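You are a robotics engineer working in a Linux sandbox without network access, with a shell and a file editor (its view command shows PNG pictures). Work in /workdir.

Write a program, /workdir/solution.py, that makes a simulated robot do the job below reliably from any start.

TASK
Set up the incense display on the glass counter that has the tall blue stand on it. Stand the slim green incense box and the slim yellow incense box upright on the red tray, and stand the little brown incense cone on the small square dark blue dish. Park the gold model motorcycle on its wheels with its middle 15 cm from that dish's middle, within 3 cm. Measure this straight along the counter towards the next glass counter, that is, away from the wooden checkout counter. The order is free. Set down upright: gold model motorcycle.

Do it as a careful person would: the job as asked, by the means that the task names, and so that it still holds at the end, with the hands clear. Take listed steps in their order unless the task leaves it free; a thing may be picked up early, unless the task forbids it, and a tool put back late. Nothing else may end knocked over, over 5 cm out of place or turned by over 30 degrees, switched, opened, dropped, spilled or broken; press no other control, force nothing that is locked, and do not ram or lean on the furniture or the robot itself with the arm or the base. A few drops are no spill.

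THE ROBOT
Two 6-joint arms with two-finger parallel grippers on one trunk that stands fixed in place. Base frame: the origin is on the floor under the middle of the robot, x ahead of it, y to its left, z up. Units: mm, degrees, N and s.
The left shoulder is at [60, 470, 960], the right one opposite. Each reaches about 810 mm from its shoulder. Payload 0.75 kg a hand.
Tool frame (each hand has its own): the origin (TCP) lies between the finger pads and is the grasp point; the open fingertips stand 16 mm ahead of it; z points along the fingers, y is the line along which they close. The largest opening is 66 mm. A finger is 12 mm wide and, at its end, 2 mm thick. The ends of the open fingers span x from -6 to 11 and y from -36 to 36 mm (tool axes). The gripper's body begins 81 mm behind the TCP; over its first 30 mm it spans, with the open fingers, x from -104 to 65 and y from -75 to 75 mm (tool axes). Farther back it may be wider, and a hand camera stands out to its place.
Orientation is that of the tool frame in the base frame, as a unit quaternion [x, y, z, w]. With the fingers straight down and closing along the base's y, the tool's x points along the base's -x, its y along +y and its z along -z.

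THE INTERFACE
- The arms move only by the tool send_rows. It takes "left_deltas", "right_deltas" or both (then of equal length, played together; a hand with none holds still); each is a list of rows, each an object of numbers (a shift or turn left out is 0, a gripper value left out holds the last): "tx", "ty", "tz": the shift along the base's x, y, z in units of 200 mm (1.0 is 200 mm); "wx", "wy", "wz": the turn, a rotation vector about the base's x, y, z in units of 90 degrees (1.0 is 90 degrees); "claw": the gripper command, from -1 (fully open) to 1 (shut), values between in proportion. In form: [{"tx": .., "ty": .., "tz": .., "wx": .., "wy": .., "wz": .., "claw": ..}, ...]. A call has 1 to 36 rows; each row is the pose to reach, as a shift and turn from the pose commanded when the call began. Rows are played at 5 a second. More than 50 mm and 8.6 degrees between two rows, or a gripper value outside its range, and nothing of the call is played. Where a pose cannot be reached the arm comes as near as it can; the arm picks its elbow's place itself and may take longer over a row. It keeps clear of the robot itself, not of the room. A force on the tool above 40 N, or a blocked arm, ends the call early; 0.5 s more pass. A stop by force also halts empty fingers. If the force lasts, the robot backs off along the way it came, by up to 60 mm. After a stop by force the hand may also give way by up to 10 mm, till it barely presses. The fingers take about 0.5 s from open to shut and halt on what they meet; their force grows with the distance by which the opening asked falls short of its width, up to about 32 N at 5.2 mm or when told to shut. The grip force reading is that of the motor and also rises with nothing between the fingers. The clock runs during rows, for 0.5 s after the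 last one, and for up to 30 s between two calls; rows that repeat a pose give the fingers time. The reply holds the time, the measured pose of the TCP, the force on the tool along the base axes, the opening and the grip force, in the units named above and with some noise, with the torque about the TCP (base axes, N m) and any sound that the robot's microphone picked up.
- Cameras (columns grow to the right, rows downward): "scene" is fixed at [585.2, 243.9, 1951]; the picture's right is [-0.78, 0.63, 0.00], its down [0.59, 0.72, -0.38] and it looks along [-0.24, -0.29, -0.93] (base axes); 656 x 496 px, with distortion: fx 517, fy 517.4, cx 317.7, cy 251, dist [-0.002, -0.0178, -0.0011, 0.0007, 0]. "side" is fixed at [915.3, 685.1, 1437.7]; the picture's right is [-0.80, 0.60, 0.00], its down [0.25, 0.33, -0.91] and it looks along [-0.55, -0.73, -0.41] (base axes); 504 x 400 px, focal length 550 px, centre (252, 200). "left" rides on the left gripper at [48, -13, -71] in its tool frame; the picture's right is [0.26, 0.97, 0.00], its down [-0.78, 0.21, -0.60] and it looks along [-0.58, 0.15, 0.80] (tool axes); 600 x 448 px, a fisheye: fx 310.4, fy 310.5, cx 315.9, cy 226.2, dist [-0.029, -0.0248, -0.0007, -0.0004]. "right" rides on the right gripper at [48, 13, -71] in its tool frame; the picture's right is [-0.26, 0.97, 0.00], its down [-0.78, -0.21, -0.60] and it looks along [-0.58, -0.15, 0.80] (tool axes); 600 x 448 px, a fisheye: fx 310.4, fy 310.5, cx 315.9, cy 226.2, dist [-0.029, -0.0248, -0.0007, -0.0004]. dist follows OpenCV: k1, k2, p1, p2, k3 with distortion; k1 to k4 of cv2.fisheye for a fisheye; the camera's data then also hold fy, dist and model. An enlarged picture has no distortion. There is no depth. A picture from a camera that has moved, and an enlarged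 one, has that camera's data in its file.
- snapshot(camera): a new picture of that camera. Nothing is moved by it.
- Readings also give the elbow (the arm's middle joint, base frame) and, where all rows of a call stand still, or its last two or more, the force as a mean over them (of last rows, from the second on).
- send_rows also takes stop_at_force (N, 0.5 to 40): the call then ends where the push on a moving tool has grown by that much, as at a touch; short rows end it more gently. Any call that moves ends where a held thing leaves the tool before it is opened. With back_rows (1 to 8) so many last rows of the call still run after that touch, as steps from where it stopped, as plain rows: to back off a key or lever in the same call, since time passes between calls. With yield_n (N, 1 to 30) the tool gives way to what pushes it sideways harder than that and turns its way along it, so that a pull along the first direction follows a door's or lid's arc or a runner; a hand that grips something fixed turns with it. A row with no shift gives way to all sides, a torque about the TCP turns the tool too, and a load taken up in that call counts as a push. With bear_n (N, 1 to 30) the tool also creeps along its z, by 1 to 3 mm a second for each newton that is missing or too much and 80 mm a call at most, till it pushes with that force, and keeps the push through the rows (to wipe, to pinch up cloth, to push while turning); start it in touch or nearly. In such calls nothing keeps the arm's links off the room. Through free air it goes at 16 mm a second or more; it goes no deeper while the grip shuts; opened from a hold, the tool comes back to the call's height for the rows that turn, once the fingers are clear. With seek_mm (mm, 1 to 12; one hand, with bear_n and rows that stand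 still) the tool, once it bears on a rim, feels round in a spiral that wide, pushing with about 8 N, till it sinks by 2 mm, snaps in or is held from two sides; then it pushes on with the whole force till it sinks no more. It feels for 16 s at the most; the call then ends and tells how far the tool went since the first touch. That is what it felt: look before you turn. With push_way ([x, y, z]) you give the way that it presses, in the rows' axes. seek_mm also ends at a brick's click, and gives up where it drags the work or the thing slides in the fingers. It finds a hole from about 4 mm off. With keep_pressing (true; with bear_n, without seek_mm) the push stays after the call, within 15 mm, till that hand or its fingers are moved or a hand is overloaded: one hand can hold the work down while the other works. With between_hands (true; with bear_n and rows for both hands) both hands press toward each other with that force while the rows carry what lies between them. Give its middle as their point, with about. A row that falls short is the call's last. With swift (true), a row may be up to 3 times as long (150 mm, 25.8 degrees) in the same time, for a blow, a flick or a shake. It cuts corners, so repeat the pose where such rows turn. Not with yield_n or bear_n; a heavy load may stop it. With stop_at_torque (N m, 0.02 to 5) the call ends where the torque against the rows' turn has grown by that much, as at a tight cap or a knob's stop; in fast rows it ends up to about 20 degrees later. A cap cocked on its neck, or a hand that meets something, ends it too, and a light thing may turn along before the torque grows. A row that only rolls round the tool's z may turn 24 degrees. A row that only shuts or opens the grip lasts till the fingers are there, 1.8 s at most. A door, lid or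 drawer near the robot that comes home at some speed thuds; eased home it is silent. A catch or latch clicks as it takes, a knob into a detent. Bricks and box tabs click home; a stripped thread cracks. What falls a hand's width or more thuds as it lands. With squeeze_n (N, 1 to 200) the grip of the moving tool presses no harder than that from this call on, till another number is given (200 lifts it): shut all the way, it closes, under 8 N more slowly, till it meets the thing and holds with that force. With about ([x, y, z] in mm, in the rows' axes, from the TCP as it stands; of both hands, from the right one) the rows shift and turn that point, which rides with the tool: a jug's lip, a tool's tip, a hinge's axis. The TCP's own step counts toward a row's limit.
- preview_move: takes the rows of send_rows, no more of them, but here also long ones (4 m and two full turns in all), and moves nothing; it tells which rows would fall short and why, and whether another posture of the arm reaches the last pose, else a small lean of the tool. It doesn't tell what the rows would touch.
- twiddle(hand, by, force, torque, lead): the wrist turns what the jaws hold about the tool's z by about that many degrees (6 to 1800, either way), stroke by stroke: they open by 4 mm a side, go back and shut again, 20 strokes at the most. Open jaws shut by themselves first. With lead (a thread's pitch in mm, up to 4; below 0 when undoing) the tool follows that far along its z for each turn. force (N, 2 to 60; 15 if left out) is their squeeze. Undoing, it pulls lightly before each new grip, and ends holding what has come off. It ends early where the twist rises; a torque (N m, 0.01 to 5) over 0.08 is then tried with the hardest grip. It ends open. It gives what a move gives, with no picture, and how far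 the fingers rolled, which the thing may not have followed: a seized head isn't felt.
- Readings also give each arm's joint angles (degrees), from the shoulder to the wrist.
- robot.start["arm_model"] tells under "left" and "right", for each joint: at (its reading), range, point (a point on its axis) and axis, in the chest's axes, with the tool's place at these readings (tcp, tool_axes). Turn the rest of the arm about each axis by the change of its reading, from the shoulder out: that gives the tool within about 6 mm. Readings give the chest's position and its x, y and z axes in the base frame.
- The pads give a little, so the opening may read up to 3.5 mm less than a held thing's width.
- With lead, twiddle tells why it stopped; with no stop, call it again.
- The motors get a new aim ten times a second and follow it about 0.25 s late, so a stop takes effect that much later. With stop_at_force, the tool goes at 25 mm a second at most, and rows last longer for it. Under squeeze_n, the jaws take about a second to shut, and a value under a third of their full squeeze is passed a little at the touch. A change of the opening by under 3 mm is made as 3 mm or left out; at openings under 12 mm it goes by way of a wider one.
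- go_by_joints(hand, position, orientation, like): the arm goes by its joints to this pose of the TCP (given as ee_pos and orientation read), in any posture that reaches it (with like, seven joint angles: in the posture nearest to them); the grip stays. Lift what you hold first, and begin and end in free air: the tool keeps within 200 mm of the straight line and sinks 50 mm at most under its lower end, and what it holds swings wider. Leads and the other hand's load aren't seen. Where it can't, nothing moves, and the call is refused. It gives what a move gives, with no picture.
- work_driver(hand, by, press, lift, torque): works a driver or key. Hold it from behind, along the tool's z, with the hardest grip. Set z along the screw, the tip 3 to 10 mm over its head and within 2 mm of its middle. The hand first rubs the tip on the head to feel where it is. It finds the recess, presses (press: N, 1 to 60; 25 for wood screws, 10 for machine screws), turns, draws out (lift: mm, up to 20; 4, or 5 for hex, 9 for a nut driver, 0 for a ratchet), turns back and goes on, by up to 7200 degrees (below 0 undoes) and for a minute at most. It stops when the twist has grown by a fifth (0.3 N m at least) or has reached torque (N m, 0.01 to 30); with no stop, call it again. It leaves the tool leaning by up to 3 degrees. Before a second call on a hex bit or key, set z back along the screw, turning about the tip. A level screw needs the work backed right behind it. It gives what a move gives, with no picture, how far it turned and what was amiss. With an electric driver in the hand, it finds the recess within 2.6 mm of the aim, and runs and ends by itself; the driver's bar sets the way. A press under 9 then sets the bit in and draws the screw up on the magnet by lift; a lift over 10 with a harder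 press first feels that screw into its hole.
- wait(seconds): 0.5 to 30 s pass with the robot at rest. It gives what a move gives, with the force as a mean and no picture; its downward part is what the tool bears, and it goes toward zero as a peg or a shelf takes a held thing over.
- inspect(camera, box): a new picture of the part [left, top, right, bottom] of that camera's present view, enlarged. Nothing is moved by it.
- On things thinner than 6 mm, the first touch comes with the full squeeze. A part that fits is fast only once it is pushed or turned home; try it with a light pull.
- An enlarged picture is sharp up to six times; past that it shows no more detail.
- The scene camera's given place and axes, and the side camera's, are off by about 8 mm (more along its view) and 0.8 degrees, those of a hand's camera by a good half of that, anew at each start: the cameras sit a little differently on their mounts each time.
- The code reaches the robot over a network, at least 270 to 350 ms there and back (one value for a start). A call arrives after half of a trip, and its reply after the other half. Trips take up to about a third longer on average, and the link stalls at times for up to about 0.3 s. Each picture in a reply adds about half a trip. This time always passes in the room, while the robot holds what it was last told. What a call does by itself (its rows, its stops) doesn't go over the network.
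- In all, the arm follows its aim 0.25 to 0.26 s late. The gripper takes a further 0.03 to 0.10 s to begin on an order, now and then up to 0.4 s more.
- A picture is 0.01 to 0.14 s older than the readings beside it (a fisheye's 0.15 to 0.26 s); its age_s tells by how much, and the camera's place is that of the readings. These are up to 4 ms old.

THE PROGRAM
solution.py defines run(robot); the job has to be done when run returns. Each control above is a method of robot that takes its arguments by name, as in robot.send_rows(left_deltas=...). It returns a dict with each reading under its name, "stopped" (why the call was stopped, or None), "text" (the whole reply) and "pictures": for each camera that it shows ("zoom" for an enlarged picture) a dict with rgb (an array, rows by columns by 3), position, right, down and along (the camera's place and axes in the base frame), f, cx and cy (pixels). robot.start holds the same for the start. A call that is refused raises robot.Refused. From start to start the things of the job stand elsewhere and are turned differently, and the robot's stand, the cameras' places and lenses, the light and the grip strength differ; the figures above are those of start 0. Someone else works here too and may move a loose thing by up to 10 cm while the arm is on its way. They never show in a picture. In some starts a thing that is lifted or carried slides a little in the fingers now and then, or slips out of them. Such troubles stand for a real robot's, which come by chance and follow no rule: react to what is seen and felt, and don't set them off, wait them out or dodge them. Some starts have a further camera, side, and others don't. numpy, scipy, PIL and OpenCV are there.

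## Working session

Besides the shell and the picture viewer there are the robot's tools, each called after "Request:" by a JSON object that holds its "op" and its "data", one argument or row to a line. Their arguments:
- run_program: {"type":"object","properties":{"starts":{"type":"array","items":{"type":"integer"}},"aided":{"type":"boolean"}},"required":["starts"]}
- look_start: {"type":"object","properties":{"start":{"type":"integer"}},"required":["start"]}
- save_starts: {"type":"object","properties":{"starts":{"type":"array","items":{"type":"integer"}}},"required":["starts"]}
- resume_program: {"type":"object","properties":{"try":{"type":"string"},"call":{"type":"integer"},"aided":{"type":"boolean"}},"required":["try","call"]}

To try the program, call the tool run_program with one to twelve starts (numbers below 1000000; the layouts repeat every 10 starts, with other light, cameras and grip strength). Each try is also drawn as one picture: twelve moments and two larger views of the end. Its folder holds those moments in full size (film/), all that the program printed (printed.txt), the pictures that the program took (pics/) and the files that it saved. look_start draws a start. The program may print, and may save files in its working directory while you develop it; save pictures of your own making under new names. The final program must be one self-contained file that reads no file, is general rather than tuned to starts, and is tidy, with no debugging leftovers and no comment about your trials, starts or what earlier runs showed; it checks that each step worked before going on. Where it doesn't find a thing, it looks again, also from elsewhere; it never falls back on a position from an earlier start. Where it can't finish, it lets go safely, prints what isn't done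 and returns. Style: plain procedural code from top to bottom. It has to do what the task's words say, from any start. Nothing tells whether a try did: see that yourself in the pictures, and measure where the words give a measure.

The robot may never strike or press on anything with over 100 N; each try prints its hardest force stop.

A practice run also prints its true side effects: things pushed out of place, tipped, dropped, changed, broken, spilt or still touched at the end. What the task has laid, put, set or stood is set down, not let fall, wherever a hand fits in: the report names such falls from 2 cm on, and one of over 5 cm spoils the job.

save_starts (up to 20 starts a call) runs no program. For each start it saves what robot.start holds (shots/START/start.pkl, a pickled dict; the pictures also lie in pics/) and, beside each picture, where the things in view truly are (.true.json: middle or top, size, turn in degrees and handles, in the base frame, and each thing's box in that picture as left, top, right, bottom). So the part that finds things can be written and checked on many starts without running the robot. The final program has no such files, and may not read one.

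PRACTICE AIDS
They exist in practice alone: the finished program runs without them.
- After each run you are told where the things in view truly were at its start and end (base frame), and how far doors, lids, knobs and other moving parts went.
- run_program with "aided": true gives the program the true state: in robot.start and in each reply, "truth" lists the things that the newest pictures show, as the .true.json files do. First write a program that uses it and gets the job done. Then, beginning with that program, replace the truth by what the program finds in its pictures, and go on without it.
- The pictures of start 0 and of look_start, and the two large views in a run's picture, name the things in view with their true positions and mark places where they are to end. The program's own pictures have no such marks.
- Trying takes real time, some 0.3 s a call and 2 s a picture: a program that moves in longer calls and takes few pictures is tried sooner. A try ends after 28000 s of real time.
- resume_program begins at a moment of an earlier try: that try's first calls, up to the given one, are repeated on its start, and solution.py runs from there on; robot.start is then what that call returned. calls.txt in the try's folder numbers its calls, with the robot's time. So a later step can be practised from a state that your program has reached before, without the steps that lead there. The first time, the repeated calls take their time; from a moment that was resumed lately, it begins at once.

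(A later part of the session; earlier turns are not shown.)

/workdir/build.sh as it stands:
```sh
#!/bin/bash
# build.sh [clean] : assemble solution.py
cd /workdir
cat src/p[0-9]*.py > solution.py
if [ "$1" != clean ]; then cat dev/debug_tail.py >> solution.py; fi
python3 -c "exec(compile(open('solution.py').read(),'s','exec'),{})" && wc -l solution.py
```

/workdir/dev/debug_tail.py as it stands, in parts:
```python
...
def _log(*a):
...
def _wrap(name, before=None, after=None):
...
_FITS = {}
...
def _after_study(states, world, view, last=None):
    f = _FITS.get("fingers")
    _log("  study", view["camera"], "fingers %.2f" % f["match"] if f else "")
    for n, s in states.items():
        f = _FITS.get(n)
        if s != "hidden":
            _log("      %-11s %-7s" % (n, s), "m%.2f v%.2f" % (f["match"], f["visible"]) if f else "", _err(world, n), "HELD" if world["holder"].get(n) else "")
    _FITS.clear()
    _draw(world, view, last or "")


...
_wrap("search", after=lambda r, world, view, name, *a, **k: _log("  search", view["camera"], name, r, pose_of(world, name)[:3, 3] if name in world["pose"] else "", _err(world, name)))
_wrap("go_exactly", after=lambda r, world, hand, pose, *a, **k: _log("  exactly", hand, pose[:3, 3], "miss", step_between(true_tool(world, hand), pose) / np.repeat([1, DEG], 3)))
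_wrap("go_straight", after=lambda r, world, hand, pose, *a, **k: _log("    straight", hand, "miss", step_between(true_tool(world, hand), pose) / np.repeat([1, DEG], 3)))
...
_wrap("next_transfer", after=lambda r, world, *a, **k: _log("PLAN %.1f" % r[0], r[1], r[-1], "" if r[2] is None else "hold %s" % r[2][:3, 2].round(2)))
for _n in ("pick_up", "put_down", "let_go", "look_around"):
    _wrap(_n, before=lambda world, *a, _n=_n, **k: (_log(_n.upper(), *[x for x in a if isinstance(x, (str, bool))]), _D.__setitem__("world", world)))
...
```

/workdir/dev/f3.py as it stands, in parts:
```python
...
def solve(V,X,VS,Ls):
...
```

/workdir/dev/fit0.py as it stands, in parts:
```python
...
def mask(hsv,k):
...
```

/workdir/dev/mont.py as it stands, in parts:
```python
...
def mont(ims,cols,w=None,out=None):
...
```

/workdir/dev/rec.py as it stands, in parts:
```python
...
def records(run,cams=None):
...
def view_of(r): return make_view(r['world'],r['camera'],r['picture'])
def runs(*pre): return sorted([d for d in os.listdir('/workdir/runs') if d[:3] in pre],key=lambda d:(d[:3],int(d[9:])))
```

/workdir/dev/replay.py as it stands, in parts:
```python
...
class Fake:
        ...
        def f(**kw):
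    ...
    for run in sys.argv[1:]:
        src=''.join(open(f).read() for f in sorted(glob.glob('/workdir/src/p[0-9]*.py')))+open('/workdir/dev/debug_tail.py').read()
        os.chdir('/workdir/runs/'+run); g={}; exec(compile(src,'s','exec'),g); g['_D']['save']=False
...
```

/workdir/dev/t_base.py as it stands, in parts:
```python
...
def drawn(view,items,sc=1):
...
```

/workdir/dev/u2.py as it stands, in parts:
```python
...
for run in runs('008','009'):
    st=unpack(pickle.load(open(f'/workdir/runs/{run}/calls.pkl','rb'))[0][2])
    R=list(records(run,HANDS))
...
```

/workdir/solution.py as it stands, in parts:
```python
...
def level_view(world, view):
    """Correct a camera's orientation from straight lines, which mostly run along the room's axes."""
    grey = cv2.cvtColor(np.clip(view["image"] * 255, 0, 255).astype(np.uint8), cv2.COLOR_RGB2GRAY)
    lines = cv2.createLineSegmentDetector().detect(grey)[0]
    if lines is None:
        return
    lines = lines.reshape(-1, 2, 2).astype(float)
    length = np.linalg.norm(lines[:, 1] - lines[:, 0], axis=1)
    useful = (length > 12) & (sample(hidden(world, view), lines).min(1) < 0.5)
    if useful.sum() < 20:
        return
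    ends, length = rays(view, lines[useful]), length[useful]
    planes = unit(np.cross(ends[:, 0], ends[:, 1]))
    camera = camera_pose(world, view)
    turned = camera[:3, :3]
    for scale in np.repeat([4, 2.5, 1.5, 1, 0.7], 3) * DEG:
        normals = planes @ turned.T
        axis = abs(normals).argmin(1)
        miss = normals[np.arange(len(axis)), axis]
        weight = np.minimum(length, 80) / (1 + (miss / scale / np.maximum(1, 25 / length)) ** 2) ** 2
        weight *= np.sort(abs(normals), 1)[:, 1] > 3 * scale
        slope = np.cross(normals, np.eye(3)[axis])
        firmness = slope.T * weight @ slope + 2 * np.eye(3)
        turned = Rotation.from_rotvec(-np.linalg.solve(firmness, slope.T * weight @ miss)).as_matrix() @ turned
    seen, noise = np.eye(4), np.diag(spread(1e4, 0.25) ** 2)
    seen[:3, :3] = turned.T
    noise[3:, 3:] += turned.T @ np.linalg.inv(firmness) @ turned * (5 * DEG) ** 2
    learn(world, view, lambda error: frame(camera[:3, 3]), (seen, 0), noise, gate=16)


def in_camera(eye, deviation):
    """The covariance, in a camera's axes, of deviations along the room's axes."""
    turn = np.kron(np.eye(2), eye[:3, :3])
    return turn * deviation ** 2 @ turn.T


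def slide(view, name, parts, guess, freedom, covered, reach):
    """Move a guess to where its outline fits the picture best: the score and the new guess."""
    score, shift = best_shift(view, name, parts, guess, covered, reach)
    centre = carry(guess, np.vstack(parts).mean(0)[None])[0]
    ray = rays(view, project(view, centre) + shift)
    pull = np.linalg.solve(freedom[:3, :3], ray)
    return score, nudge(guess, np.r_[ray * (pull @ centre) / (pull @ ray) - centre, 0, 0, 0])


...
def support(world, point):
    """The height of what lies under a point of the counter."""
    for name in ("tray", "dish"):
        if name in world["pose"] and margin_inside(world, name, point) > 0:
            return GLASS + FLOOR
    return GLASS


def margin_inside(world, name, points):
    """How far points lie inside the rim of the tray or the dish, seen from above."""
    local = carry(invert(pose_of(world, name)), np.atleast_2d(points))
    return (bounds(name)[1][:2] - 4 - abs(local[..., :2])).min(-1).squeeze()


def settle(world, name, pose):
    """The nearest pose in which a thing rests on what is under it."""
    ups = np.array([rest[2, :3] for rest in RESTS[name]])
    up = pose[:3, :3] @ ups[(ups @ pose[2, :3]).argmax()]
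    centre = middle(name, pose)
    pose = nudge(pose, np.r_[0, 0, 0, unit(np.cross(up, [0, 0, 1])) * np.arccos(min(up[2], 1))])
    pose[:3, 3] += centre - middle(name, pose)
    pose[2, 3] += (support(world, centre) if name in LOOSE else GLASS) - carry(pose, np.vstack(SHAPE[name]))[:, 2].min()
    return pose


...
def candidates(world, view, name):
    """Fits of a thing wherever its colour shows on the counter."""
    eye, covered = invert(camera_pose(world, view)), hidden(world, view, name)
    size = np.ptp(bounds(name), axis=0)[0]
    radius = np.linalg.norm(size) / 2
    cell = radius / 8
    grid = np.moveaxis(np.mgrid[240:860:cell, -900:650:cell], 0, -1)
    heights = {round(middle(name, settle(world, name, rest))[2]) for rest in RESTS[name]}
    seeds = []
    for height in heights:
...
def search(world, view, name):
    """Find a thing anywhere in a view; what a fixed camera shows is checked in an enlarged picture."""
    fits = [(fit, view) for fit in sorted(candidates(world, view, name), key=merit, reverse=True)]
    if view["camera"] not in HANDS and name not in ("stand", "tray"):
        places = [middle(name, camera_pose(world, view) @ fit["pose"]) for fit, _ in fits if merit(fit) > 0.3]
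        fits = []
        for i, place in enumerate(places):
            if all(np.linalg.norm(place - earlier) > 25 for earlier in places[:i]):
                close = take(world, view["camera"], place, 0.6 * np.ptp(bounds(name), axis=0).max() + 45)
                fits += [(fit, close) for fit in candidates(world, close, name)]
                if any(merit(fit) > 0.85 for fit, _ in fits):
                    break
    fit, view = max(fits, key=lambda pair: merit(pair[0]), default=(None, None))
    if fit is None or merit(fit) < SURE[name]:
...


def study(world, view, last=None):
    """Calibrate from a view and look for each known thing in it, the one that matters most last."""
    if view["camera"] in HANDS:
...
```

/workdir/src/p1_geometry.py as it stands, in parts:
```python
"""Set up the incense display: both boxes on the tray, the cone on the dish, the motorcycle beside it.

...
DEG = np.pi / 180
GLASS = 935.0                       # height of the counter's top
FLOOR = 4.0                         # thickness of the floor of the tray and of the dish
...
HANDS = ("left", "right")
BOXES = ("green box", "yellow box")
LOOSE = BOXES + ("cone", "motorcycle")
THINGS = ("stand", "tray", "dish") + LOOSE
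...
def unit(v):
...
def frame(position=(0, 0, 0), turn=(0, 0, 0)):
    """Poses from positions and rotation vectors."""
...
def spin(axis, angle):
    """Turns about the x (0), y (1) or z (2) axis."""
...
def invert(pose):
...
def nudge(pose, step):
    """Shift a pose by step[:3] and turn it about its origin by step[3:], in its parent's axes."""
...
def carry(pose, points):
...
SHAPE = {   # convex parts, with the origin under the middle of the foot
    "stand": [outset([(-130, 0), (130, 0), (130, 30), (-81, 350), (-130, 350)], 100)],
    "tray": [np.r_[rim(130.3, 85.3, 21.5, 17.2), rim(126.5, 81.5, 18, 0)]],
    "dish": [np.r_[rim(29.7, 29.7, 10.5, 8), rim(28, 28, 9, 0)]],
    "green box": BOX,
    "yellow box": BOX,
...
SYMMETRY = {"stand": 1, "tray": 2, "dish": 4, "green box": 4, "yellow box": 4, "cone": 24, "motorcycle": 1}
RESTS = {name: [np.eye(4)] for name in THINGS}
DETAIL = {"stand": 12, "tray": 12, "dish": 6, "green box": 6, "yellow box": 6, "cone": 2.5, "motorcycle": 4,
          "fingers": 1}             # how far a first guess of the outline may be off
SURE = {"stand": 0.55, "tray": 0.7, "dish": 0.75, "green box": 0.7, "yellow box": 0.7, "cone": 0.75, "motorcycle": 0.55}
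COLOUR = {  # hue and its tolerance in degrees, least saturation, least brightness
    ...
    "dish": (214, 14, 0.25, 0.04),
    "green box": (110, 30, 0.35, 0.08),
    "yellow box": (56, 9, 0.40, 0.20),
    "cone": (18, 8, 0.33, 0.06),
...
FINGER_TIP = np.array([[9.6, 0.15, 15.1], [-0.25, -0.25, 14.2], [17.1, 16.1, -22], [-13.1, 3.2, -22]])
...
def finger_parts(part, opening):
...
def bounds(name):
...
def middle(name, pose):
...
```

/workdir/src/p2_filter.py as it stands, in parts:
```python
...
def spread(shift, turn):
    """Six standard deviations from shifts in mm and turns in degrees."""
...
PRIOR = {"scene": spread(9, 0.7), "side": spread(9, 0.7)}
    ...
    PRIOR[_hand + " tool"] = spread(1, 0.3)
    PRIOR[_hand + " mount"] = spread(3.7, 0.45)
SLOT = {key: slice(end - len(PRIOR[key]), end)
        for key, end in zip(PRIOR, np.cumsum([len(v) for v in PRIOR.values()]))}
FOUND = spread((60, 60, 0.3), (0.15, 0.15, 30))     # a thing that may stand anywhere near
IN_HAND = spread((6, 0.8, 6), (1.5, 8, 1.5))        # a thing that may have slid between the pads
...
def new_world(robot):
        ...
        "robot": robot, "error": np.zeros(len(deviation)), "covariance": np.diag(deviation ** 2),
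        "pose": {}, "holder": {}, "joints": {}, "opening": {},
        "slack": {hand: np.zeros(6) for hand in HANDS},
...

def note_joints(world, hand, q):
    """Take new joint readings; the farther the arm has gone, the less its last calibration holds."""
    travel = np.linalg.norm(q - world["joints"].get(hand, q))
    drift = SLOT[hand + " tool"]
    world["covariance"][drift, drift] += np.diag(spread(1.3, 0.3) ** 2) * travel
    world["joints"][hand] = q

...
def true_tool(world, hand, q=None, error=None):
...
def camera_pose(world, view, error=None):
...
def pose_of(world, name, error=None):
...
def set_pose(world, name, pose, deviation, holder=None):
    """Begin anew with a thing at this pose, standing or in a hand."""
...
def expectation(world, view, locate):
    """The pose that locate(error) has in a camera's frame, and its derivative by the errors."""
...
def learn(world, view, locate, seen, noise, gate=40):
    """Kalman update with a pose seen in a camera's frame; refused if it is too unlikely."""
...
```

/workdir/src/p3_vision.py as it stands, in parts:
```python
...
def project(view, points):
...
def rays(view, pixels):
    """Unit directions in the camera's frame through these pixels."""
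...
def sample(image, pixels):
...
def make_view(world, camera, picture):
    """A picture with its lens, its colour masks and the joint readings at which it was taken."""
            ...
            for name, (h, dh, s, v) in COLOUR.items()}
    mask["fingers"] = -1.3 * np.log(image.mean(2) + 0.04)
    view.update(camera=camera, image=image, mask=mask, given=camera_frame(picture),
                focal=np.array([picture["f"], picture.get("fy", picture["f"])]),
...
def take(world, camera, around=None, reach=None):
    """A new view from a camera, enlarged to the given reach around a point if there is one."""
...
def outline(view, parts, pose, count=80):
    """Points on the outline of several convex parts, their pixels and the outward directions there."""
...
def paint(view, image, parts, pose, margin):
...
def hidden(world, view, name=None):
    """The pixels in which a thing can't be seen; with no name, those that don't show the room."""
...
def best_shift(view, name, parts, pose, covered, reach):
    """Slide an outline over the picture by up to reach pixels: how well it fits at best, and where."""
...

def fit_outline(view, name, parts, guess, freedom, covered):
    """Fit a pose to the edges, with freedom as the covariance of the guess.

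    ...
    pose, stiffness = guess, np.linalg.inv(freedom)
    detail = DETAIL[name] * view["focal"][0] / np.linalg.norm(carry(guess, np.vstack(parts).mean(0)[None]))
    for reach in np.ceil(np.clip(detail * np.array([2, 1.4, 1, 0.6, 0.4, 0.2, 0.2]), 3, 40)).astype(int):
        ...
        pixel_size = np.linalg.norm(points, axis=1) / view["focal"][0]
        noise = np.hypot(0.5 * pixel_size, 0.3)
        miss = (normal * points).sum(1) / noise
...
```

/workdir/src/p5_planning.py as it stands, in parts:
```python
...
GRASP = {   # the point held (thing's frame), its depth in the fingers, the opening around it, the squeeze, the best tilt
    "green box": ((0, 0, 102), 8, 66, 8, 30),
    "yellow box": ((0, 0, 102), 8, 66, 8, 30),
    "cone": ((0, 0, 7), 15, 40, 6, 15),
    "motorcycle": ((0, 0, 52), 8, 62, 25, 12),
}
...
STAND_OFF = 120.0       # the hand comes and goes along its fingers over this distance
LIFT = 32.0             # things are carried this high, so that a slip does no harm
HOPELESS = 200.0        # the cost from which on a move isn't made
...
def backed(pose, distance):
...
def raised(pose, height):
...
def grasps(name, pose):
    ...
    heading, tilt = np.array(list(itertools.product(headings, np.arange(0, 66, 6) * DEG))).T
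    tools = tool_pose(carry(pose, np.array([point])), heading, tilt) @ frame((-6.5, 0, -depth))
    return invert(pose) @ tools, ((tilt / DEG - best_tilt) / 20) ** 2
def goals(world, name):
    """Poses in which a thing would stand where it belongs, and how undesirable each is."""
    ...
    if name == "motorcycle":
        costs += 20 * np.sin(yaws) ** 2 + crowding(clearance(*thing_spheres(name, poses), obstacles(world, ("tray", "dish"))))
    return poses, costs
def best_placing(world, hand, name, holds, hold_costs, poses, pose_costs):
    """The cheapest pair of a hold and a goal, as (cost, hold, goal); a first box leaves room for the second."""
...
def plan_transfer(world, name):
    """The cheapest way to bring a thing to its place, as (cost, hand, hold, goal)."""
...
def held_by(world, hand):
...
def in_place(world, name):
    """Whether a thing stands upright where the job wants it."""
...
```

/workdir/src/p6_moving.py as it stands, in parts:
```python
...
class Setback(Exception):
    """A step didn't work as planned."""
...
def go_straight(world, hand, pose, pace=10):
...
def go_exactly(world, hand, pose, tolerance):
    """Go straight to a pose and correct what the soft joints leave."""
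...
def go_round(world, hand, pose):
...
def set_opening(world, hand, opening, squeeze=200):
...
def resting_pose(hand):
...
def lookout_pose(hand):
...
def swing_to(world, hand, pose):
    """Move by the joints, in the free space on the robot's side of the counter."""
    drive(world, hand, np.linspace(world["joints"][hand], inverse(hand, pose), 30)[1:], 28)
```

```bash
cd /workdir && cp -r src src_v1 && python3 - <<'EOF'
import re
def sub(p,a,b,c=1):
    s=open(p).read(); assert a in s,(p,a); open(p,'w').write(s.replace(a,b) if c==0 else s.replace(a,b,c))
p='src/p1_geometry.py'
sub(p,'"green box": (110, 30, 0.35, 0.08)','"green box": (112, 30, 0.20, 0.08)')
sub(p,'"yellow box": (56, 9, 0.40, 0.20)','"yellow box": (57, 10, 0.28, 0.15)')
p='src/p2_filter.py'
sub(p,'spread(3.7, 0.45)','spread(4.5, 0.45)')
sub(p,'''"pose": {}, "holder": {}, "joints": {}, "opening": {},''','''"pose": {}, "holder": {}, "last seen": {}, "joints": {}, "opening": {},''')
sub(p,'''def note_joints(world, hand, q):
    """Take new joint readings; the farther the arm has gone, the less its last calibration holds."""
    travel = np.linalg.norm(q - world["joints"].get(hand, q))
    drift = SLOT[hand + " tool"]
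    world["covariance"][drift, drift] += np.diag(spread(1.3, 0.3) ** 2) * travel
''','''def doubt(world, key, deviation):
    """Allow for a change of that size."""
    world["covariance"][SLOT[key], SLOT[key]] += np.diag(deviation ** 2)


def note_joints(world, hand, q):
    """Take new joint readings; the farther the arm has gone, the less its last calibration holds."""
    travel = np.linalg.norm(q - world["joints"].get(hand, q))
    doubt(world, hand + " tool", spread(1.3, 0.3) * np.sqrt(travel))
''')
p='src/p3_vision.py'
sub(p,'''    mask["fingers"] = -1.3 * np.log(image.mean(2) + 0.04)
''','')
sub(p,'''def fit_outline(view, name, parts, guess, freedom, covered):''','''def fit_outline(view, name, parts, guess, freedom, covered, roughness=1.0):''')
sub(p,'''    detail = DETAIL[name] * view''','''    detail = roughness * DETAIL[name] * view''')
sub(p,'noise = np.hypot(0.5 * pixel_size, 0.3)','noise = np.hypot(0.5 * pixel_size, 0.9 if name in ("motorcycle", "stand") else 0.3)')
EOF
cat > src/p4_looking.py <<'EOF'
# ---------------------------------------------------------------- looking

def level_view(world, view):
    """Correct a camera's orientation from straight lines, which mostly run along the room's axes."""
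    grey = cv2.cvtColor(np.clip(view["image"] * 255, 0, 255).astype(np.uint8), cv2.COLOR_RGB2GRAY)
    lines = cv2.createLineSegmentDetector().detect(grey)[0]
    if lines is None:
        return
    lines = lines.reshape(-1, 2, 2).astype(float)
    length = np.linalg.norm(lines[:, 1] - lines[:, 0], axis=1)
    useful = (length > 12) & (sample(hidden(world, view), lines).min(1) < 0.5)
    if useful.sum() < 20:
        return
    ends, length = rays(view, lines[useful]), length[useful]
    planes = unit(np.cross(ends[:, 0], ends[:, 1]))
    camera = camera_pose(world, view)
    turned = camera[:3, :3]
    for scale in np.repeat([4, 2.5, 1.5, 1, 0.7], 3) * DEG:
        normals = planes @ turned.T
        axis = abs(normals).argmin(1)
        miss = normals[np.arange(len(axis)), axis]
        weight = np.minimum(length, 80) / (1 + (miss / scale / np.maximum(1, 25 / length)) ** 2) ** 2
        weight *= np.sort(abs(normals), 1)[:, 1] > 3 * scale
        slope = np.cross(normals, np.eye(3)[axis])
        firmness = slope.T * weight @ slope + 2 * np.eye(3)
        turned = Rotation.from_rotvec(-np.linalg.solve(firmness, slope.T * weight @ miss)).as_matrix() @ turned
    seen, noise = np.eye(4), np.diag(spread(1e4, 0.25) ** 2)
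    seen[:3, :3] = turned.T
    noise[3:, 3:] += turned.T @ np.linalg.inv(firmness) @ turned * (5 * DEG) ** 2
    learn(world, view, lambda error: frame(camera[:3, 3]), (seen, 0), noise, gate=16)


def in_camera(eye, deviation):
    """The covariance, in a camera's axes, of deviations along the room's axes."""
    turn = np.kron(np.eye(2), eye[:3, :3])
    return turn * deviation ** 2 @ turn.T


def slide(view, name, parts, guess, freedom, covered, reach):
    """Move a guess to where its outline fits the picture best: the score and the new guess."""
    score, shift = best_shift(view, name, parts, guess, covered, reach)
    centre = carry(guess, np.vstack(parts).mean(0)[None])[0]
    ray = rays(view, project(view, centre) + shift)
    pull = np.linalg.solve(freedom[:3, :3], ray)
    return score, nudge(guess, np.r_[ray * (pull @ centre) / (pull @ ray) - centre, 0, 0, 0])


def accept(world, view, locate, fit, gate=40):
    noise = fit["noise"] + np.diag(spread(0.5, 0.3) ** 2)
    return learn(world, view, locate, (fit["pose"], fit["wish"]), noise, gate)


def sight_fingers(world, views):
    """Correct the place of a hand's camera from the open fingertips, which stay dark in every view."""
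    image = np.mean([view["image"] for view in views], axis=0)
    view = dict(views[-1], image=image, mask={"fingers": -5 * image.max(2)})
    hand, covered = view["camera"], hidden(world, view, "fingers")
    parts, guess = finger_parts(FINGER_TIP, world["opening"][hand]), invert(world["mount"][hand])
    freedom, ray = np.diag(PRIOR[hand + " mount"] ** 2), unit(carry(guess, FINGER_TIP)[0])
    guesses = [slide(view, "fingers", parts, nudge(guess, np.r_[depth * ray, 0, 0, 0]), freedom, covered, 45)
               for depth in range(-15, 16, 3)]
    fits = [fit_outline(view, "fingers", parts, guess, freedom, covered)
            for _, guess in sorted(guesses, key=lambda pair: -pair[0])[:3]]
    fit = max(fits, key=merit)
    accept(world, view, lambda error: true_tool(world, hand, view["joints"], error), fit)
    return fit


def support(world, point):
    """The height of what lies under a point of the counter."""
    for name in ("tray", "dish"):
        if name in world["pose"] and margin_inside(world, name, point) > 0:
            return GLASS + FLOOR
    return GLASS


def margin_inside(world, name, points):
    """How far points lie inside the rim of the tray or the dish, seen from above."""
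    local = carry(invert(pose_of(world, name)), np.atleast_2d(points))
    return (bounds(name)[1][:2] - 4 - abs(local[..., :2])).min(-1).squeeze()


def settle(world, name, pose):
    """The nearest pose in which a thing rests on what is under it."""
    ups = np.array([rest[2, :3] for rest in RESTS[name]])
    up = pose[:3, :3] @ ups[(ups @ pose[2, :3]).argmax()]
    centre = middle(name, pose)
    pose = nudge(pose, np.r_[0, 0, 0, unit(np.cross(up, [0, 0, 1])) * np.arccos(min(up[2], 1))])
    pose[:3, 3] += centre - middle(name, pose)
    pose[2, 3] += (support(world, centre) if name in LOOSE else GLASS) - carry(pose, np.vstack(SHAPE[name]))[:, 2].min()
    return pose


def confirm(world, view, name, fit, gate=40):
    """Take a fit as the sight of a thing at its known place, if it can be that."""
    expected = invert(camera_pose(world, view)) @ pose_of(world, name)
    twins = fit["pose"] @ spin(2, np.arange(SYMMETRY[name]) * 2 * np.pi / SYMMETRY[name])
    fit = dict(fit, pose=twins[(twins[:, :3, :3] * expected[:3, :3]).sum((1, 2)).argmax()])
    return accept(world, view, lambda error: pose_of(world, name, error), fit, gate)


def follow(world, view, name):
    """Fit a thing's outline where it is expected, and tell how much of that place has its colour."""
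    guess, slope = expectation(world, view, lambda error: pose_of(world, name, error))
    covered = hidden(world, view, name)
    if (sample(covered, outline(view, SHAPE[name], guess)[1][None]) < 0.5).mean() < 0.3:
        return None
    freedom = slope @ world["covariance"] @ slope.T + np.diag(spread(0.7, 0.4) ** 2)
    blur = np.sqrt(np.trace(freedom[:3, :3]) / 2)
    reach = 2.5 * blur * view["focal"][0] / np.linalg.norm(middle(name, guess))
    guess = slide(view, name, SHAPE[name], guess, freedom, covered, reach)[1]
    fit = fit_outline(view, name, SHAPE[name], guess, freedom, covered, np.clip(1.5 * blur / DETAIL[name], 0.4, 1))
    place = np.zeros_like(covered)
    paint(view, place, SHAPE[name], fit["pose"], 0)
    place *= 1 - covered
    return dict(fit, colour=(place * view["mask"][name]).sum() / (place.sum() + 1))


def track(world, view, name):
    """Look for a known thing at its place: "seen", "unclear", "missing" or "hidden"."""
    fit = follow(world, view, name)
    if fit is None or fit["visible"] < 0.3:
        return "hidden"
    if fit["match"] > 0.55 and confirm(world, view, name, fit):
        return "seen"
    return "unclear" if fit["colour"] > 0.6 else "missing"


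def search_area(world, name, points):
    """Which points of the counter a thing can be at."""
    if name in world["last seen"]:
        return np.linalg.norm(points[..., :2] - world["last seen"][name][:2], axis=-1) < 260
    return points[..., 1] > (pose_of(world, "stand")[1, 3] - 100 if "stand" in world["pose"] else -np.inf)


def candidates(world, view, name):
    """Fits of a thing wherever its colour shows on the counter."""
    eye, covered = invert(camera_pose(world, view)), hidden(world, view, name)
    radius = np.linalg.norm(np.ptp(bounds(name), axis=0)[0]) / 2 if False else np.linalg.norm(np.subtract(*bounds(name))) / 2
    grid = np.moveaxis(np.mgrid[240:860:radius / 8, -900:650:radius / 8], 0, -1)
    freedom = in_camera(eye, spread((30, 30, 4), (0.7, 0.7, 2 if name == "stand" else 15)))
    guesses = []
    for rest in RESTS[name]:
        points = np.dstack([grid, np.full(grid.shape[:2], middle(name, settle(world, name, rest))[2])])
        pixels = project(view, carry(eye, points))
        colour = sample(view["mask"][name], pixels) * (1 - sample(covered, pixels))
        blob = cv2.GaussianBlur(colour, (0, 0), 3) - cv2.GaussianBlur(colour, (0, 0), 9)
        peaks = (blob == cv2.dilate(blob, np.ones((9, 9)))) & (blob > 0.06) & search_area(world, name, points)
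        footprint = np.hypot(*np.ptp(carry(rest, np.vstack(SHAPE[name])), axis=0)[:2]) / 2
        yaws = np.arange(0, 2 * np.pi / (SYMMETRY[name] if rest[2, 2] > 0.9 else 1), 2 * DETAIL[name] / footprint)
        for point in points[peaks][np.argsort(-blob[peaks])[:5]]:
            reach = 0.6 * radius * view["focal"][0] / np.linalg.norm(carry(eye, point[None]))
            poses = spin(2, yaws[:1] if name == "stand" else yaws) @ rest
            poses[:, :3, 3] += point - middle(name, poses)
            tried = [slide(view, name, SHAPE[name], eye @ settle(world, name, pose), freedom, covered, reach) for pose in poses]
            guesses += sorted(tried, key=lambda guess: -guess[0])[:4 if name == "motorcycle" else 2]
    guesses = sorted(guesses, key=lambda guess: -guess[0])[:5]
    return [fit_outline(view, name, SHAPE[name], guess, freedom, covered) for score, guess in guesses if score > 0.25]


def merit(fit):
    return fit["match"] * min(1, 0.5 + fit["visible"])


def search(world, view, name):
    """Find a thing anywhere in a view; what a fixed camera shows is checked in an enlarged picture."""
    fits = [(fit, view) for fit in sorted(candidates(world, view, name), key=merit, reverse=True)]
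    if view["camera"] not in HANDS and name not in ("stand", "tray"):
        places = [middle(name, camera_pose(world, view) @ fit["pose"]) for fit, _ in fits if merit(fit) > 0.3]
        fits = []
        for i, place in enumerate(places):
            if all(np.linalg.norm(place - earlier) > 25 for earlier in places[:i]):
                close = take(world, view["camera"], place, 0.6 * np.ptp(bounds(name), axis=0).max() + 45)
                fits += [(fit, close) for fit in candidates(world, close, name)]
                if any(merit(fit) > 0.85 for fit, _ in fits):
                    break
    fit, view = max(fits, key=lambda pair: merit(pair[0]), default=(None, None))
    if fit is None or merit(fit) < SURE[name]:
        return False
    if name not in world["pose"] or not confirm(world, view, name, fit):
        set_pose(world, name, settle(world, name, camera_pose(world, view) @ fit["pose"]), FOUND)
        confirm(world, view, name, fit, np.inf)
    return True


def study(world, view, last=None):
    """Calibrate from a view and look for each known thing in it, the one that matters most last."""
    level_view(world, view)
    names = [name for name in THINGS if name in world["pose"] and world["holder"][name] in (None, view["camera"])]
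    return {name: track(world, view, name) for name in sorted(names, key=lambda name: name == last)}


def forget(world, name):
    world["last seen"][name] = middle(name, pose_of(world, name))
    del world["pose"][name], world["holder"][name]


def find_again(world, view, name, state):
    """Search for a thing that didn't show clearly at its place; tells whether it has left that place."""
    before = pose_of(world, name)
    world["last seen"][name] = middle(name, before)
    if search(world, view, name):
        after = pose_of(world, name)
        return np.linalg.norm(middle(name, after) - middle(name, before)) > 12 or after[2, :3] @ before[2, :3] < 0.9
    if state == "missing":
        forget(world, name)
    return state == "missing"


def survey(world, view):
    """Bring what is known up to date from one view; gives the things that have left their places."""
    states = study(world, view)
    moved = set()
    for name in THINGS:
        if name not in world["pose"]:
            search(world, view, name)
        elif view["camera"] == "scene" and name != "stand" and states.get(name) in ("unclear", "missing"):
            if find_again(world, view, name, states[name]):
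                moved.add(name)
    return moved


EOF
python3 - <<'EOF'
def sub(p,a,b,c=1):
    s=open(p).read(); assert a in s,(p,a); open(p,'w').write(s.replace(a,b) if c==0 else s.replace(a,b,c))
sub('/workdir/src/p4_looking.py','''np.linalg.norm(np.ptp(bounds(name), axis=0)[0]) / 2 if False else np.linalg.norm(np.subtract(*bounds(name))) / 2''','np.linalg.norm(np.subtract(*bounds(name))) / 2')
EOF
python3 -c "
import numpy as np
b=(np.array([0,0,0]),np.array([1,2,3])); print(np.ptp(b,axis=0), np.ptp(b,axis=0)[0])"
```

```text
[1 2 3] 1
```

```bash
cd /workdir && cat > src/p7_job.py <<'EOF'
# ---------------------------------------------------------------- the job

def base_of(name):
    return "tray" if name in BOXES else "dish"


def all_found(world):
    return len(world["pose"]) == len(THINGS)


def first_look(world):
    """Find the things and calibrate the cameras."""
    for hand in HANDS:
        swing_to(world, hand, resting_pose(hand))
    for camera in ("scene", "side"):
        if camera in world["gains"]:
            survey(world, take(world, camera))
    for hand in HANDS[::-1]:
        views = [make_view(world, hand, world["robot"].start["pictures"][hand]), take(world, hand)]
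        swing_to(world, hand, lookout_pose(hand))
        views.append(take(world, hand))
        sight_fingers(world, views)
        survey(world, views[-1])
        swing_to(world, hand, resting_pose(hand))
        survey(world, take(world, hand))


def look_around(world):
    """With both arms at rest, find every thing: from above, from the side, then with the hands' cameras."""
    survey(world, take(world, "scene"))
    if "side" in world["gains"] and not all_found(world):
        survey(world, take(world, "side"))
    for hand in HANDS:
        if not all_found(world):
            swing_to(world, hand, lookout_pose(hand))
            survey(world, take(world, hand))
            swing_to(world, hand, resting_pose(hand))


def check_target(world, hand, name):
    """Look at a thing that the hand is about to take, and at the things around it."""
    view = take(world, hand)
    state = study(world, view, name)[name]
    if state in ("unclear", "missing") and find_again(world, view, name, state):
        raise Setback("the %s has been moved" % name)


def check_counter(world):
    moved = survey(world, take(world, "scene"))
    if moved:
        raise Setback("moved: " + ", ".join(sorted(moved)))


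def check_hold(world, hand, name):
    """Make sure that the thing is still in the hand, and see how it sits there."""
    if world["opening"][hand] < 5:
        raise Setback("the %s isn't in the hand" % name)
    view = take(world, hand)
    doubt(world, name, IN_HAND / 5)
    states = study(world, view, name)
    if states[name] != "seen":
        doubt(world, name, IN_HAND)
        track(world, view, name)
    return view, states


def pick_up(world, hand, name, hold):
    point, _, opening, squeeze, _ = GRASP[name]
    go_round(world, hand, backed(pose_of(world, name) @ hold, STAND_OFF))
    check_target(world, hand, name)
    check_counter(world)
    go_exactly(world, hand, backed(pose_of(world, name) @ hold, 50), 6)
    check_target(world, hand, name)
    check_counter(world)
    if opening < 66:
        set_opening(world, hand, opening)
    go_exactly(world, hand, backed(pose_of(world, name) @ hold, 10), 3)
    check_target(world, hand, name)
    go_exactly(world, hand, pose_of(world, name) @ hold, 2.5)
    set_opening(world, hand, 0, squeeze)
    pose, tool = pose_of(world, name), true_tool(world, hand)
    pose[:3, 3] -= tool[:3, 1] * (tool[:3, 1] @ (carry(pose, np.array([point]))[0] - tool[:3, 3]))
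    set_pose(world, name, pose, IN_HAND / 5, hand)
    if world["opening"][hand] < 5:
        raise Setback("the fingers closed on nothing")
    go_exactly(world, hand, raised(tool, LIFT), 6)
    check_hold(world, hand, name)


def tool_for(world, hand, name, goal):
    """The pose of the tool that brings the held thing to the goal."""
    return goal @ invert(pose_of(world, name)) @ true_tool(world, hand)


def stays_put(world, hand, name):
    """Look at the held thing and at the counter; tells whether everything on it is still where it was."""
    view, states = check_hold(world, hand, name)
    moved = survey(world, take(world, "scene"))
    base = base_of(name)
    if not moved and states.get(base) == "missing":
        return not find_again(world, view, base, "unclear")
    return not moved


def put_down(world, hand, name):
    base = base_of(name)
    for _ in range(4):
        if base not in world["pose"]:
            break
        hold = tool_for(world, hand, name, np.eye(4))
        cost, _, goal = best_placing(world, hand, name, hold[None], np.zeros(1), *goals(world, name))
        if cost > HOPELESS:
            break
        relative = invert(pose_of(world, base)) @ goal
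        go_round(world, hand, raised(goal @ hold, LIFT - FLOOR))
        if not stays_put(world, hand, name):
            continue
        goal = settle(world, name, pose_of(world, base) @ relative)
        go_exactly(world, hand, raised(tool_for(world, hand, name, goal), 9), 3)
        if stays_put(world, hand, name):
            return lower(world, hand, name, goal)
        go_straight(world, hand, raised(true_tool(world, hand), LIFT - 9))
    raise Setback("the place of the %s is out of reach" % name)


def lower(world, hand, name, goal):
    """Set the held thing down on the spot just under it."""
    tool = tool_for(world, hand, name, goal)
    go_straight(world, hand, raised(tool, -2), 3)
    if miss(world, hand, tool)[2] < -3:
        go_straight(world, hand, tool, 3)
    set_pose(world, name, settle(world, name, pose_of(world, name)), spread((4, 4, 0.3), (0.15, 0.15, 4)))
    doubt(world, base_of(name), spread((1.5, 1.5, 0), (0, 0, 1)))
    set_opening(world, hand, 28 if name == "cone" else GRASP[name][2])
    go_straight(world, hand, raised(true_tool(world, hand), 10), 5)


def withdraw(world, hand):
    """Bring the empty hand back to rest."""
    name = held_by(world, hand)
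    if name and world["opening"][hand] < 5:
        forget(world, name)
    elif name:
        goal = settle(world, name, pose_of(world, name))
        go_exactly(world, hand, raised(tool_for(world, hand, name, goal), 9), 3)
        lower(world, hand, name, goal)
    tool = true_tool(world, hand)
    if tool[2, 3] < GLASS + 170:
        go_straight(world, hand, backed(tool, 0.7 * STAND_OFF))
    set_opening(world, hand, 66)
    if not all_found(world):
        survey(world, take(world, "scene"))
    go_round(world, hand, resting_pose(hand))


def next_transfer(world):
    """The first of the things left that can be moved with ease, or else the least troublesome."""
    plans = []
    for name in LOOSE:
        if name in world["pose"] and base_of(name) in world["pose"] and not in_place(world, name):
            plans.append((*plan_transfer(world, name), name))
    return min(plans, key=lambda plan: plan[0] + 6 * max(LOOSE.index(plan[-1]) - 1, 0), default=(np.inf,) + (None,) * 4)


def run(robot):
    world = new_world(robot)
    first_look(world)
    for _ in range(12):
        look_around(world)
        cost, hand, hold, _, name = next_transfer(world)
        if cost > HOPELESS:
            break
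        try:
            pick_up(world, hand, name, hold)
            put_down(world, hand, name)
        except Setback as setback:
            print("Trying again:", setback)
        withdraw(world, hand)
    undone = [name for name in LOOSE if not in_place(world, name)]
    print("Not in place: " + ", ".join(undone) if undone else "The display is set up.")
EOF
python3 - <<'EOF'
def sub(p,a,b,c=1):
    s=open(p).read(); assert a in s,(p,a); open(p,'w').write(s.replace(a,b) if c==0 else s.replace(a,b,c))
sub('src/p5_planning.py','frame((-6.5, 0, -depth))','frame((-5.5, 0, -depth))')
sub('src/p5_planning.py','costs += 20 * np.sin(yaws) ** 2 +','costs += 20 * np.sin(yaws) ** 2 - np.cos(yaws) * pose_of(world, name)[0, 0] + 1 +')
sub('src/p6_moving.py','30)[1:], 28)','30)[1:], 24)')
p='dev/debug_tail.py'
sub(p,'''    f = _FITS.get("fingers")
    _log("  study", view["camera"], "fingers %.2f" % f["match"] if f else "")''','''    _log("  study", view["camera"])''')
sub(p,'''"m%.2f v%.2f" % (f["match"], f["visible"])''','''"m%.2f v%.2f c%.2f" % (f["match"], f["visible"], f["colour"])''')
sub(p,'("pick_up", "put_down", "let_go", "look_around")','("pick_up", "put_down", "withdraw", "look_around", "lower")')
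sub(p,'''_wrap("go_exactly"''','''_wrap("sight_fingers", after=lambda r, world, views: _log("  FINGERS", views[0]["camera"], "%.2f" % r["match"], world["error"][SLOT[views[0]["camera"] + " mount"]][:3]))
_wrap("go_exactly"''')
EOF
cat dev/t1.py
```

```text
from t_base import *
ims=[]
for s in STARTS[:10]:
    d=load(s); w=new_world(types.SimpleNamespace(start=d)); T=true_poses(s)
    v=make_view(w,'scene',d['pictures']['scene']); level_view(w,v); items=[]; o=f'{s}'
    for n in THINGS:
        if n=='cone': continue
        t0=time.time(); c=sorted(candidates(w,v,n),key=lambda f:-merit(f))
        E=[(np.linalg.norm((camera_pose(w,v)@f['pose'])[:2,3]-T[n][:2,3]),f) for f in c]
        good=[f for e,f in E if e<40]; bad=[f for e,f in E if e>=40]
        o+=f' | {n[:4]} '+('%.2f/%.2f'%(good[0]['match'],good[0]['visible']) if good else '----')+(' x%.2f/%.2f'%(bad[0]['match'],bad[0]['visible']) if bad else '')+' %.1fs'%(time.time()-t0)
        if c and merit(c[0])>.5: adopt(w,v,n,c[0]); items.append((SHAPE[n],c[0]['pose'],(255,0,255)))
    print(o); ims.append(drawn(v,items))
mont(ims[:9],3,None,'../v/a.png')
```

```bash
cd /workdir && cat > dev/u4.py <<'EOF'
from rec import *
import re
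src=''.join(open(f).read() for f in sorted(glob.glob('/workdir/src/p[0-9]*.py')))
alt=sys.argv[1]
exec(src.replace('radius = np.linalg.norm(np.subtract(*bounds(name))) / 2','radius = '+alt))
S={n:[] for n in THINGS}
for run in runs('008','009'):
    R=list(records(run,('scene',)))
    for r in (R[1],R[len(R)//2],R[-1]):
        w=r['world']; w['last seen']={}; v=view_of(r)
        if any(w['holder'].values()): continue
        for n in THINGS:
            if n not in w['pose'] or run[-1]=='1' and n=='motorcycle': continue
            T=pose_of(w,n); w2=copy.deepcopy(w); del w2['pose'][n]
            t0=time.time(); c=sorted(candidates(w2,v,n),key=lambda f:-merit(f))
            E=[np.linalg.norm(middle(n,camera_pose(w,v)@f['pose'])-middle(n,T))<(70 if n=='stand' else 25) for f in c]
            g=max([merit(f) for f,e in zip(c,E) if e],default=0); b=max([merit(f) for f,e in zip(c,E) if not e],default=0)
            S[n].append((g,b,time.time()-t0))
np.set_printoptions(precision=2)
for n,a in S.items():
    a=np.array(a); print('%-11s'%n,len(a),'good',np.sort(a[:,0])[:6],'bad',np.sort(a[:,1])[-4:],'t %.1f'%a[:,2].mean())
EOF
export OMP_NUM_THREADS=1; python3 dev/u4.py "np.subtract(*bounds(name))[0] / -2" > v/a.txt & python3 dev/u4.py "np.linalg.norm(np.subtract(*bounds(name))) / 2" > v/b.txt; wait; cat v/a.txt v/b.txt
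```

```text
stand       24 good [0. 0. 0. 0. 0. 0.] bad [0.   0.   0.   0.33] t 0.0
tray        27 good [0.93 0.93 0.94 0.94 0.95 0.95] bad [0.   0.   0.   0.36] t 0.1
dish        27 good [0.   0.   0.   0.   0.84 0.84] bad [0.91 0.92 0.92 0.96] t 0.1
green box   27 good [0.41 0.52 0.74 0.74 0.85 0.86] bad [0.41 0.41 0.43 0.43] t 0.1
yellow box  27 good [0.   0.   0.73 0.74 0.74 0.75] bad [0.47 0.47 0.51 0.52] t 0.1
cone        26 good [0.72 0.74 0.78 0.84 0.86 0.91] bad [0.74 0.79 0.8  0.83] t 0.2
motorcycle  24 good [0.81 0.85 0.86 0.86 0.88 0.9 ] bad [0.56 0.58 0.59 0.59] t 0.9
stand       24 good [0. 0. 0. 0. 0. 0.] bad [0.   0.   0.   0.67] t 0.0
tray        27 good [0.93 0.94 0.94 0.95 0.95 0.95] bad [0.   0.38 0.4  0.41] t 0.1
dish        27 good [0.   0.84 0.84 0.91 0.93 0.95] bad [0.91 0.92 0.92 0.96] t 0.1
green box   27 good [0.74 0.74 0.86 0.86 0.89 0.89] bad [0.51 0.51 0.51 0.51] t 0.1
yellow box  27 good [0.73 0.73 0.74 0.75 0.75 0.77] bad [0.46 0.47 0.55 0.56] t 0.1
cone        26 good [0. 0. 0. 0. 0. 0.] bad [0.65 0.74 0.77 0.82] t 0.1
motorcycle  24 good [0.81 0.85 0.85 0.86 0.88 0.9 ] bad [0.54 0.57 0.57 0.59] t 0.9
```

```bash
cd /workdir && cat > dev/u5.py <<'EOF'
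from rec import *
ims=[]
def crop(v,n,f,txt):
    c=project(v,middle(n,f['pose'])).astype(int); im=drawn(v,[(SHAPE[n],f['pose'],(255,0,255))],3)
    im=cv2.copyMakeBorder(im,150,150,150,150,0)[c[1]*3+30:c[1]*3+270,c[0]*3+30:c[0]*3+270].copy()
    m=cv2.copyMakeBorder(cv2.resize((v['mask'][n]*255).astype(np.uint8),None,fx=3,fy=3),150,150,150,150,0)[c[1]*3+30:c[1]*3+270,c[0]*3+30:c[0]*3+270]
    cv2.putText(im,txt,(2,14),0,.5,(0,0,255),2); return np.hstack([im,np.dstack([m]*3)])
A=[]
for run in runs('008','009'):
    R=list(records(run,('scene',)))
    for r in (R[1],R[-1]):
        w=r['world']; w['last seen']={}; v=view_of(r)
        if any(w['holder'].values()): continue
        for n in ('dish',)+BOXES:
            if n not in w['pose']: continue
            T=pose_of(w,n); w2=copy.deepcopy(w); del w2['pose'][n]
            c=sorted(candidates(w2,v,n),key=lambda f:-merit(f))
            E=[np.linalg.norm(middle(n,camera_pose(w,v)@f['pose'])-middle(n,T))<25 for f in c]
            g=[f for f,e in zip(c,E) if e]; b=[f for f,e in zip(c,E) if not e]
            if b and merit(b[0])>.8: A.append((n,crop(v,n,b[0],'%s bad %.2f %.2f'%(run[-1],b[0]['match'],b[0]['visible']))))
            if g and merit(g[0])<.8: A.append((n,crop(v,n,g[0],'%s good %.2f %.2f'%(run[-1],g[0]['match'],g[0]['visible']))))
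print(len(A)); mont([a for n,a in A if n=='dish'][:6]+[a for n,a in A if n!='dish'][:6],3,None,'v/m.png')
EOF
python3 dev/u5.py
```

```text
10
```

View /workdir/v/m.png

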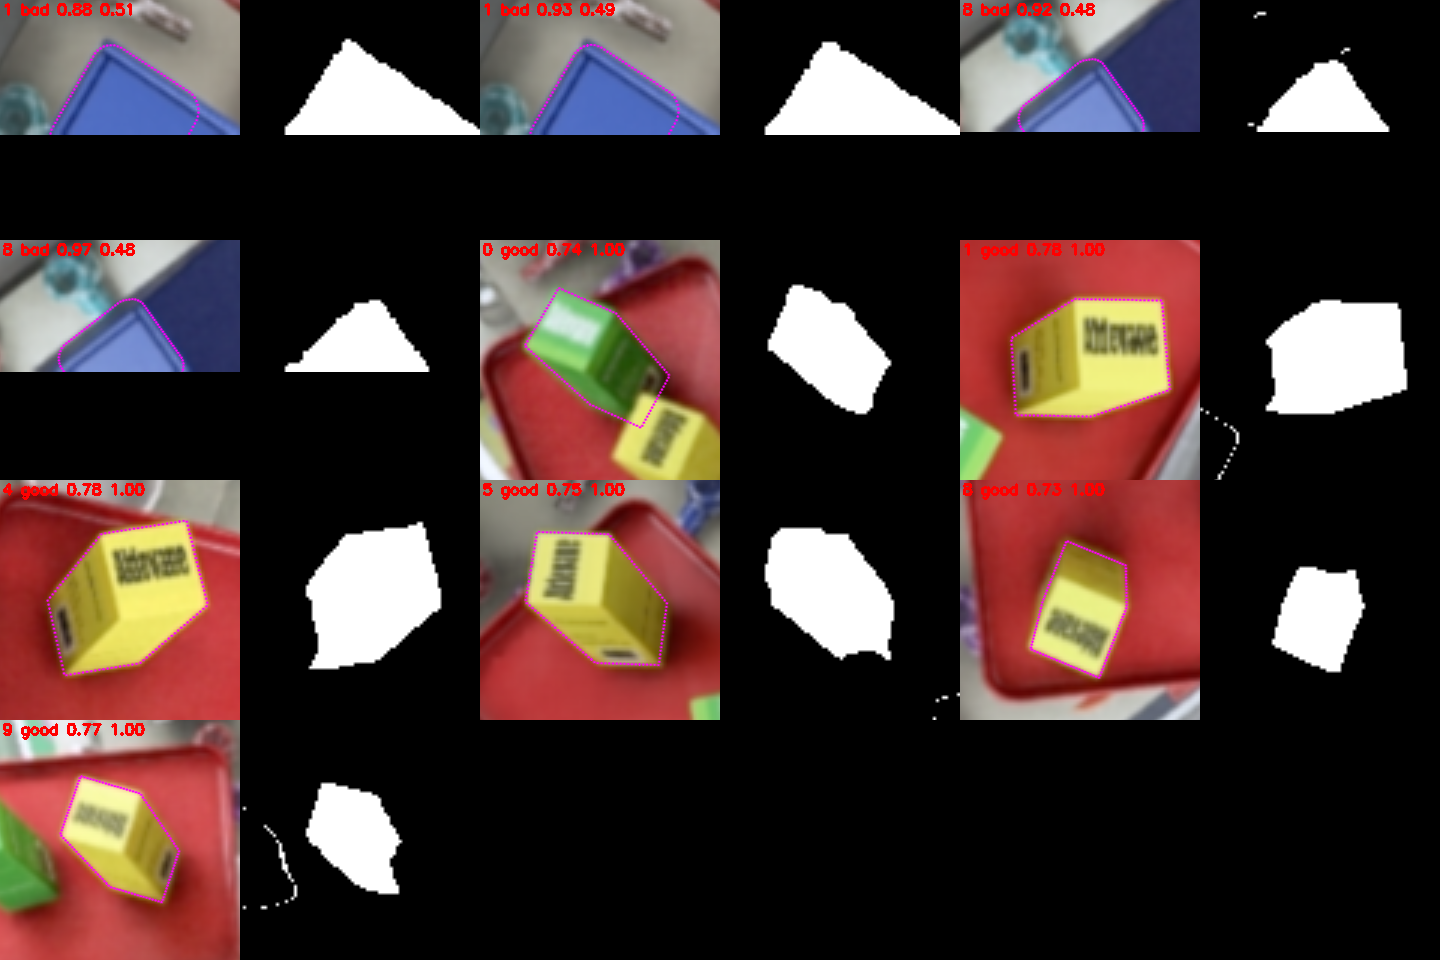

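```bash
cd /workdir && python3 - <<'EOF'
def sub(p,a,b,c=1):
    s=open(p).read(); assert a in s,(p,a); open(p,'w').write(s.replace(a,b) if c==0 else s.replace(a,b,c))
p='src/p4_looking.py'
sub(p,'radius = np.linalg.norm(np.subtract(*bounds(name))) / 2','radius = np.ptp(bounds(name), axis=0)[0] * (0.9 if name in BOXES + ("dish",) else 0.5)')
sub(p,'-900:650:','-900:580:')
sub(p,'return fit["match"] * min(1, 0.5 + fit["visible"])','return fit["match"] * min(1, 0.1 + 1.2 * fit["visible"])')
p='src/p1_geometry.py'
sub(p,'"yellow box": (57, 10, 0.28, 0.15)','"yellow box": (55, 12, 0.28, 0.15)')
sub(p,'SURE = {"stand": 0.55, "tray": 0.7, "dish": 0.75, "green box": 0.7, "yellow box": 0.7,','SURE = {"stand": 0.45, "tray": 0.6, "dish": 0.75, "green box": 0.63, "yellow box": 0.63,')
EOF
sed -i 's/^exec(src.replace.*$//' dev/u4.py; python3 dev/u4.py x; ./build.sh
cat > dev/summ.py <<'EOF'
"""summ.py NNN : one block per run with the notable events"""
import sys,re,os
sys.path.insert(0,'/workdir/dev')
for run in sorted([d for d in os.listdir('/workdir/runs') if d[:3] in sys.argv[1:]],key=lambda d:(d[:3],int(d[9:]))):
    print('==',run); target=''; first=True
    for l in open(f'/workdir/runs/{run}/log.txt'):
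        t=re.sub(r' +',' ',l.strip()); p=t.split(' '); t=' '.join([p[0]]+p[2:])
        if 'study' in t: cam=p[-1]
        if 'PLAN' in t: first=False; target=re.search(r'(left|right) (.*) hold',t); target=target.group(2) if target else 'zzz'
        if any(k in t for k in('STOP','TEXT','Error')) or 'search' in t and (not first or 'False' in t and 'stand' not in t) or 'FINGERS' in t and float(p[4])<.85: print(' ',t[:150])
        elif ('unclear' in t or 'missing' in t) and not first and (target in t or cam=='scene'): print(' ',cam,t[:110])
EOF
```

```text
stand       24 good [0. 0. 0. 0. 0. 0.] bad [0.   0.   0.   0.33] t 0.0
tray        27 good [0.93 0.93 0.94 0.94 0.95 0.95] bad [0.   0.   0.   0.24] t 0.1
dish        27 good [0.84 0.84 0.91 0.91 0.95 0.95] bad [0.64 0.65 0.66 0.66] t 0.1
green box   27 good [0.74 0.77 0.86 0.86 0.89 0.89] bad [0.38 0.4  0.4  0.42] t 0.1
yellow box  27 good [0.81 0.81 0.85 0.86 0.86 0.9 ] bad [0.42 0.43 0.5  0.52] t 0.1
cone        26 good [0.72 0.74 0.78 0.84 0.86 0.91] bad [0.69 0.74 0.79 0.83] t 0.2
motorcycle  24 good [0.81 0.85 0.86 0.86 0.88 0.9 ] bad [0.56 0.58 0.59 0.59] t 0.8
1417 solution.py
```

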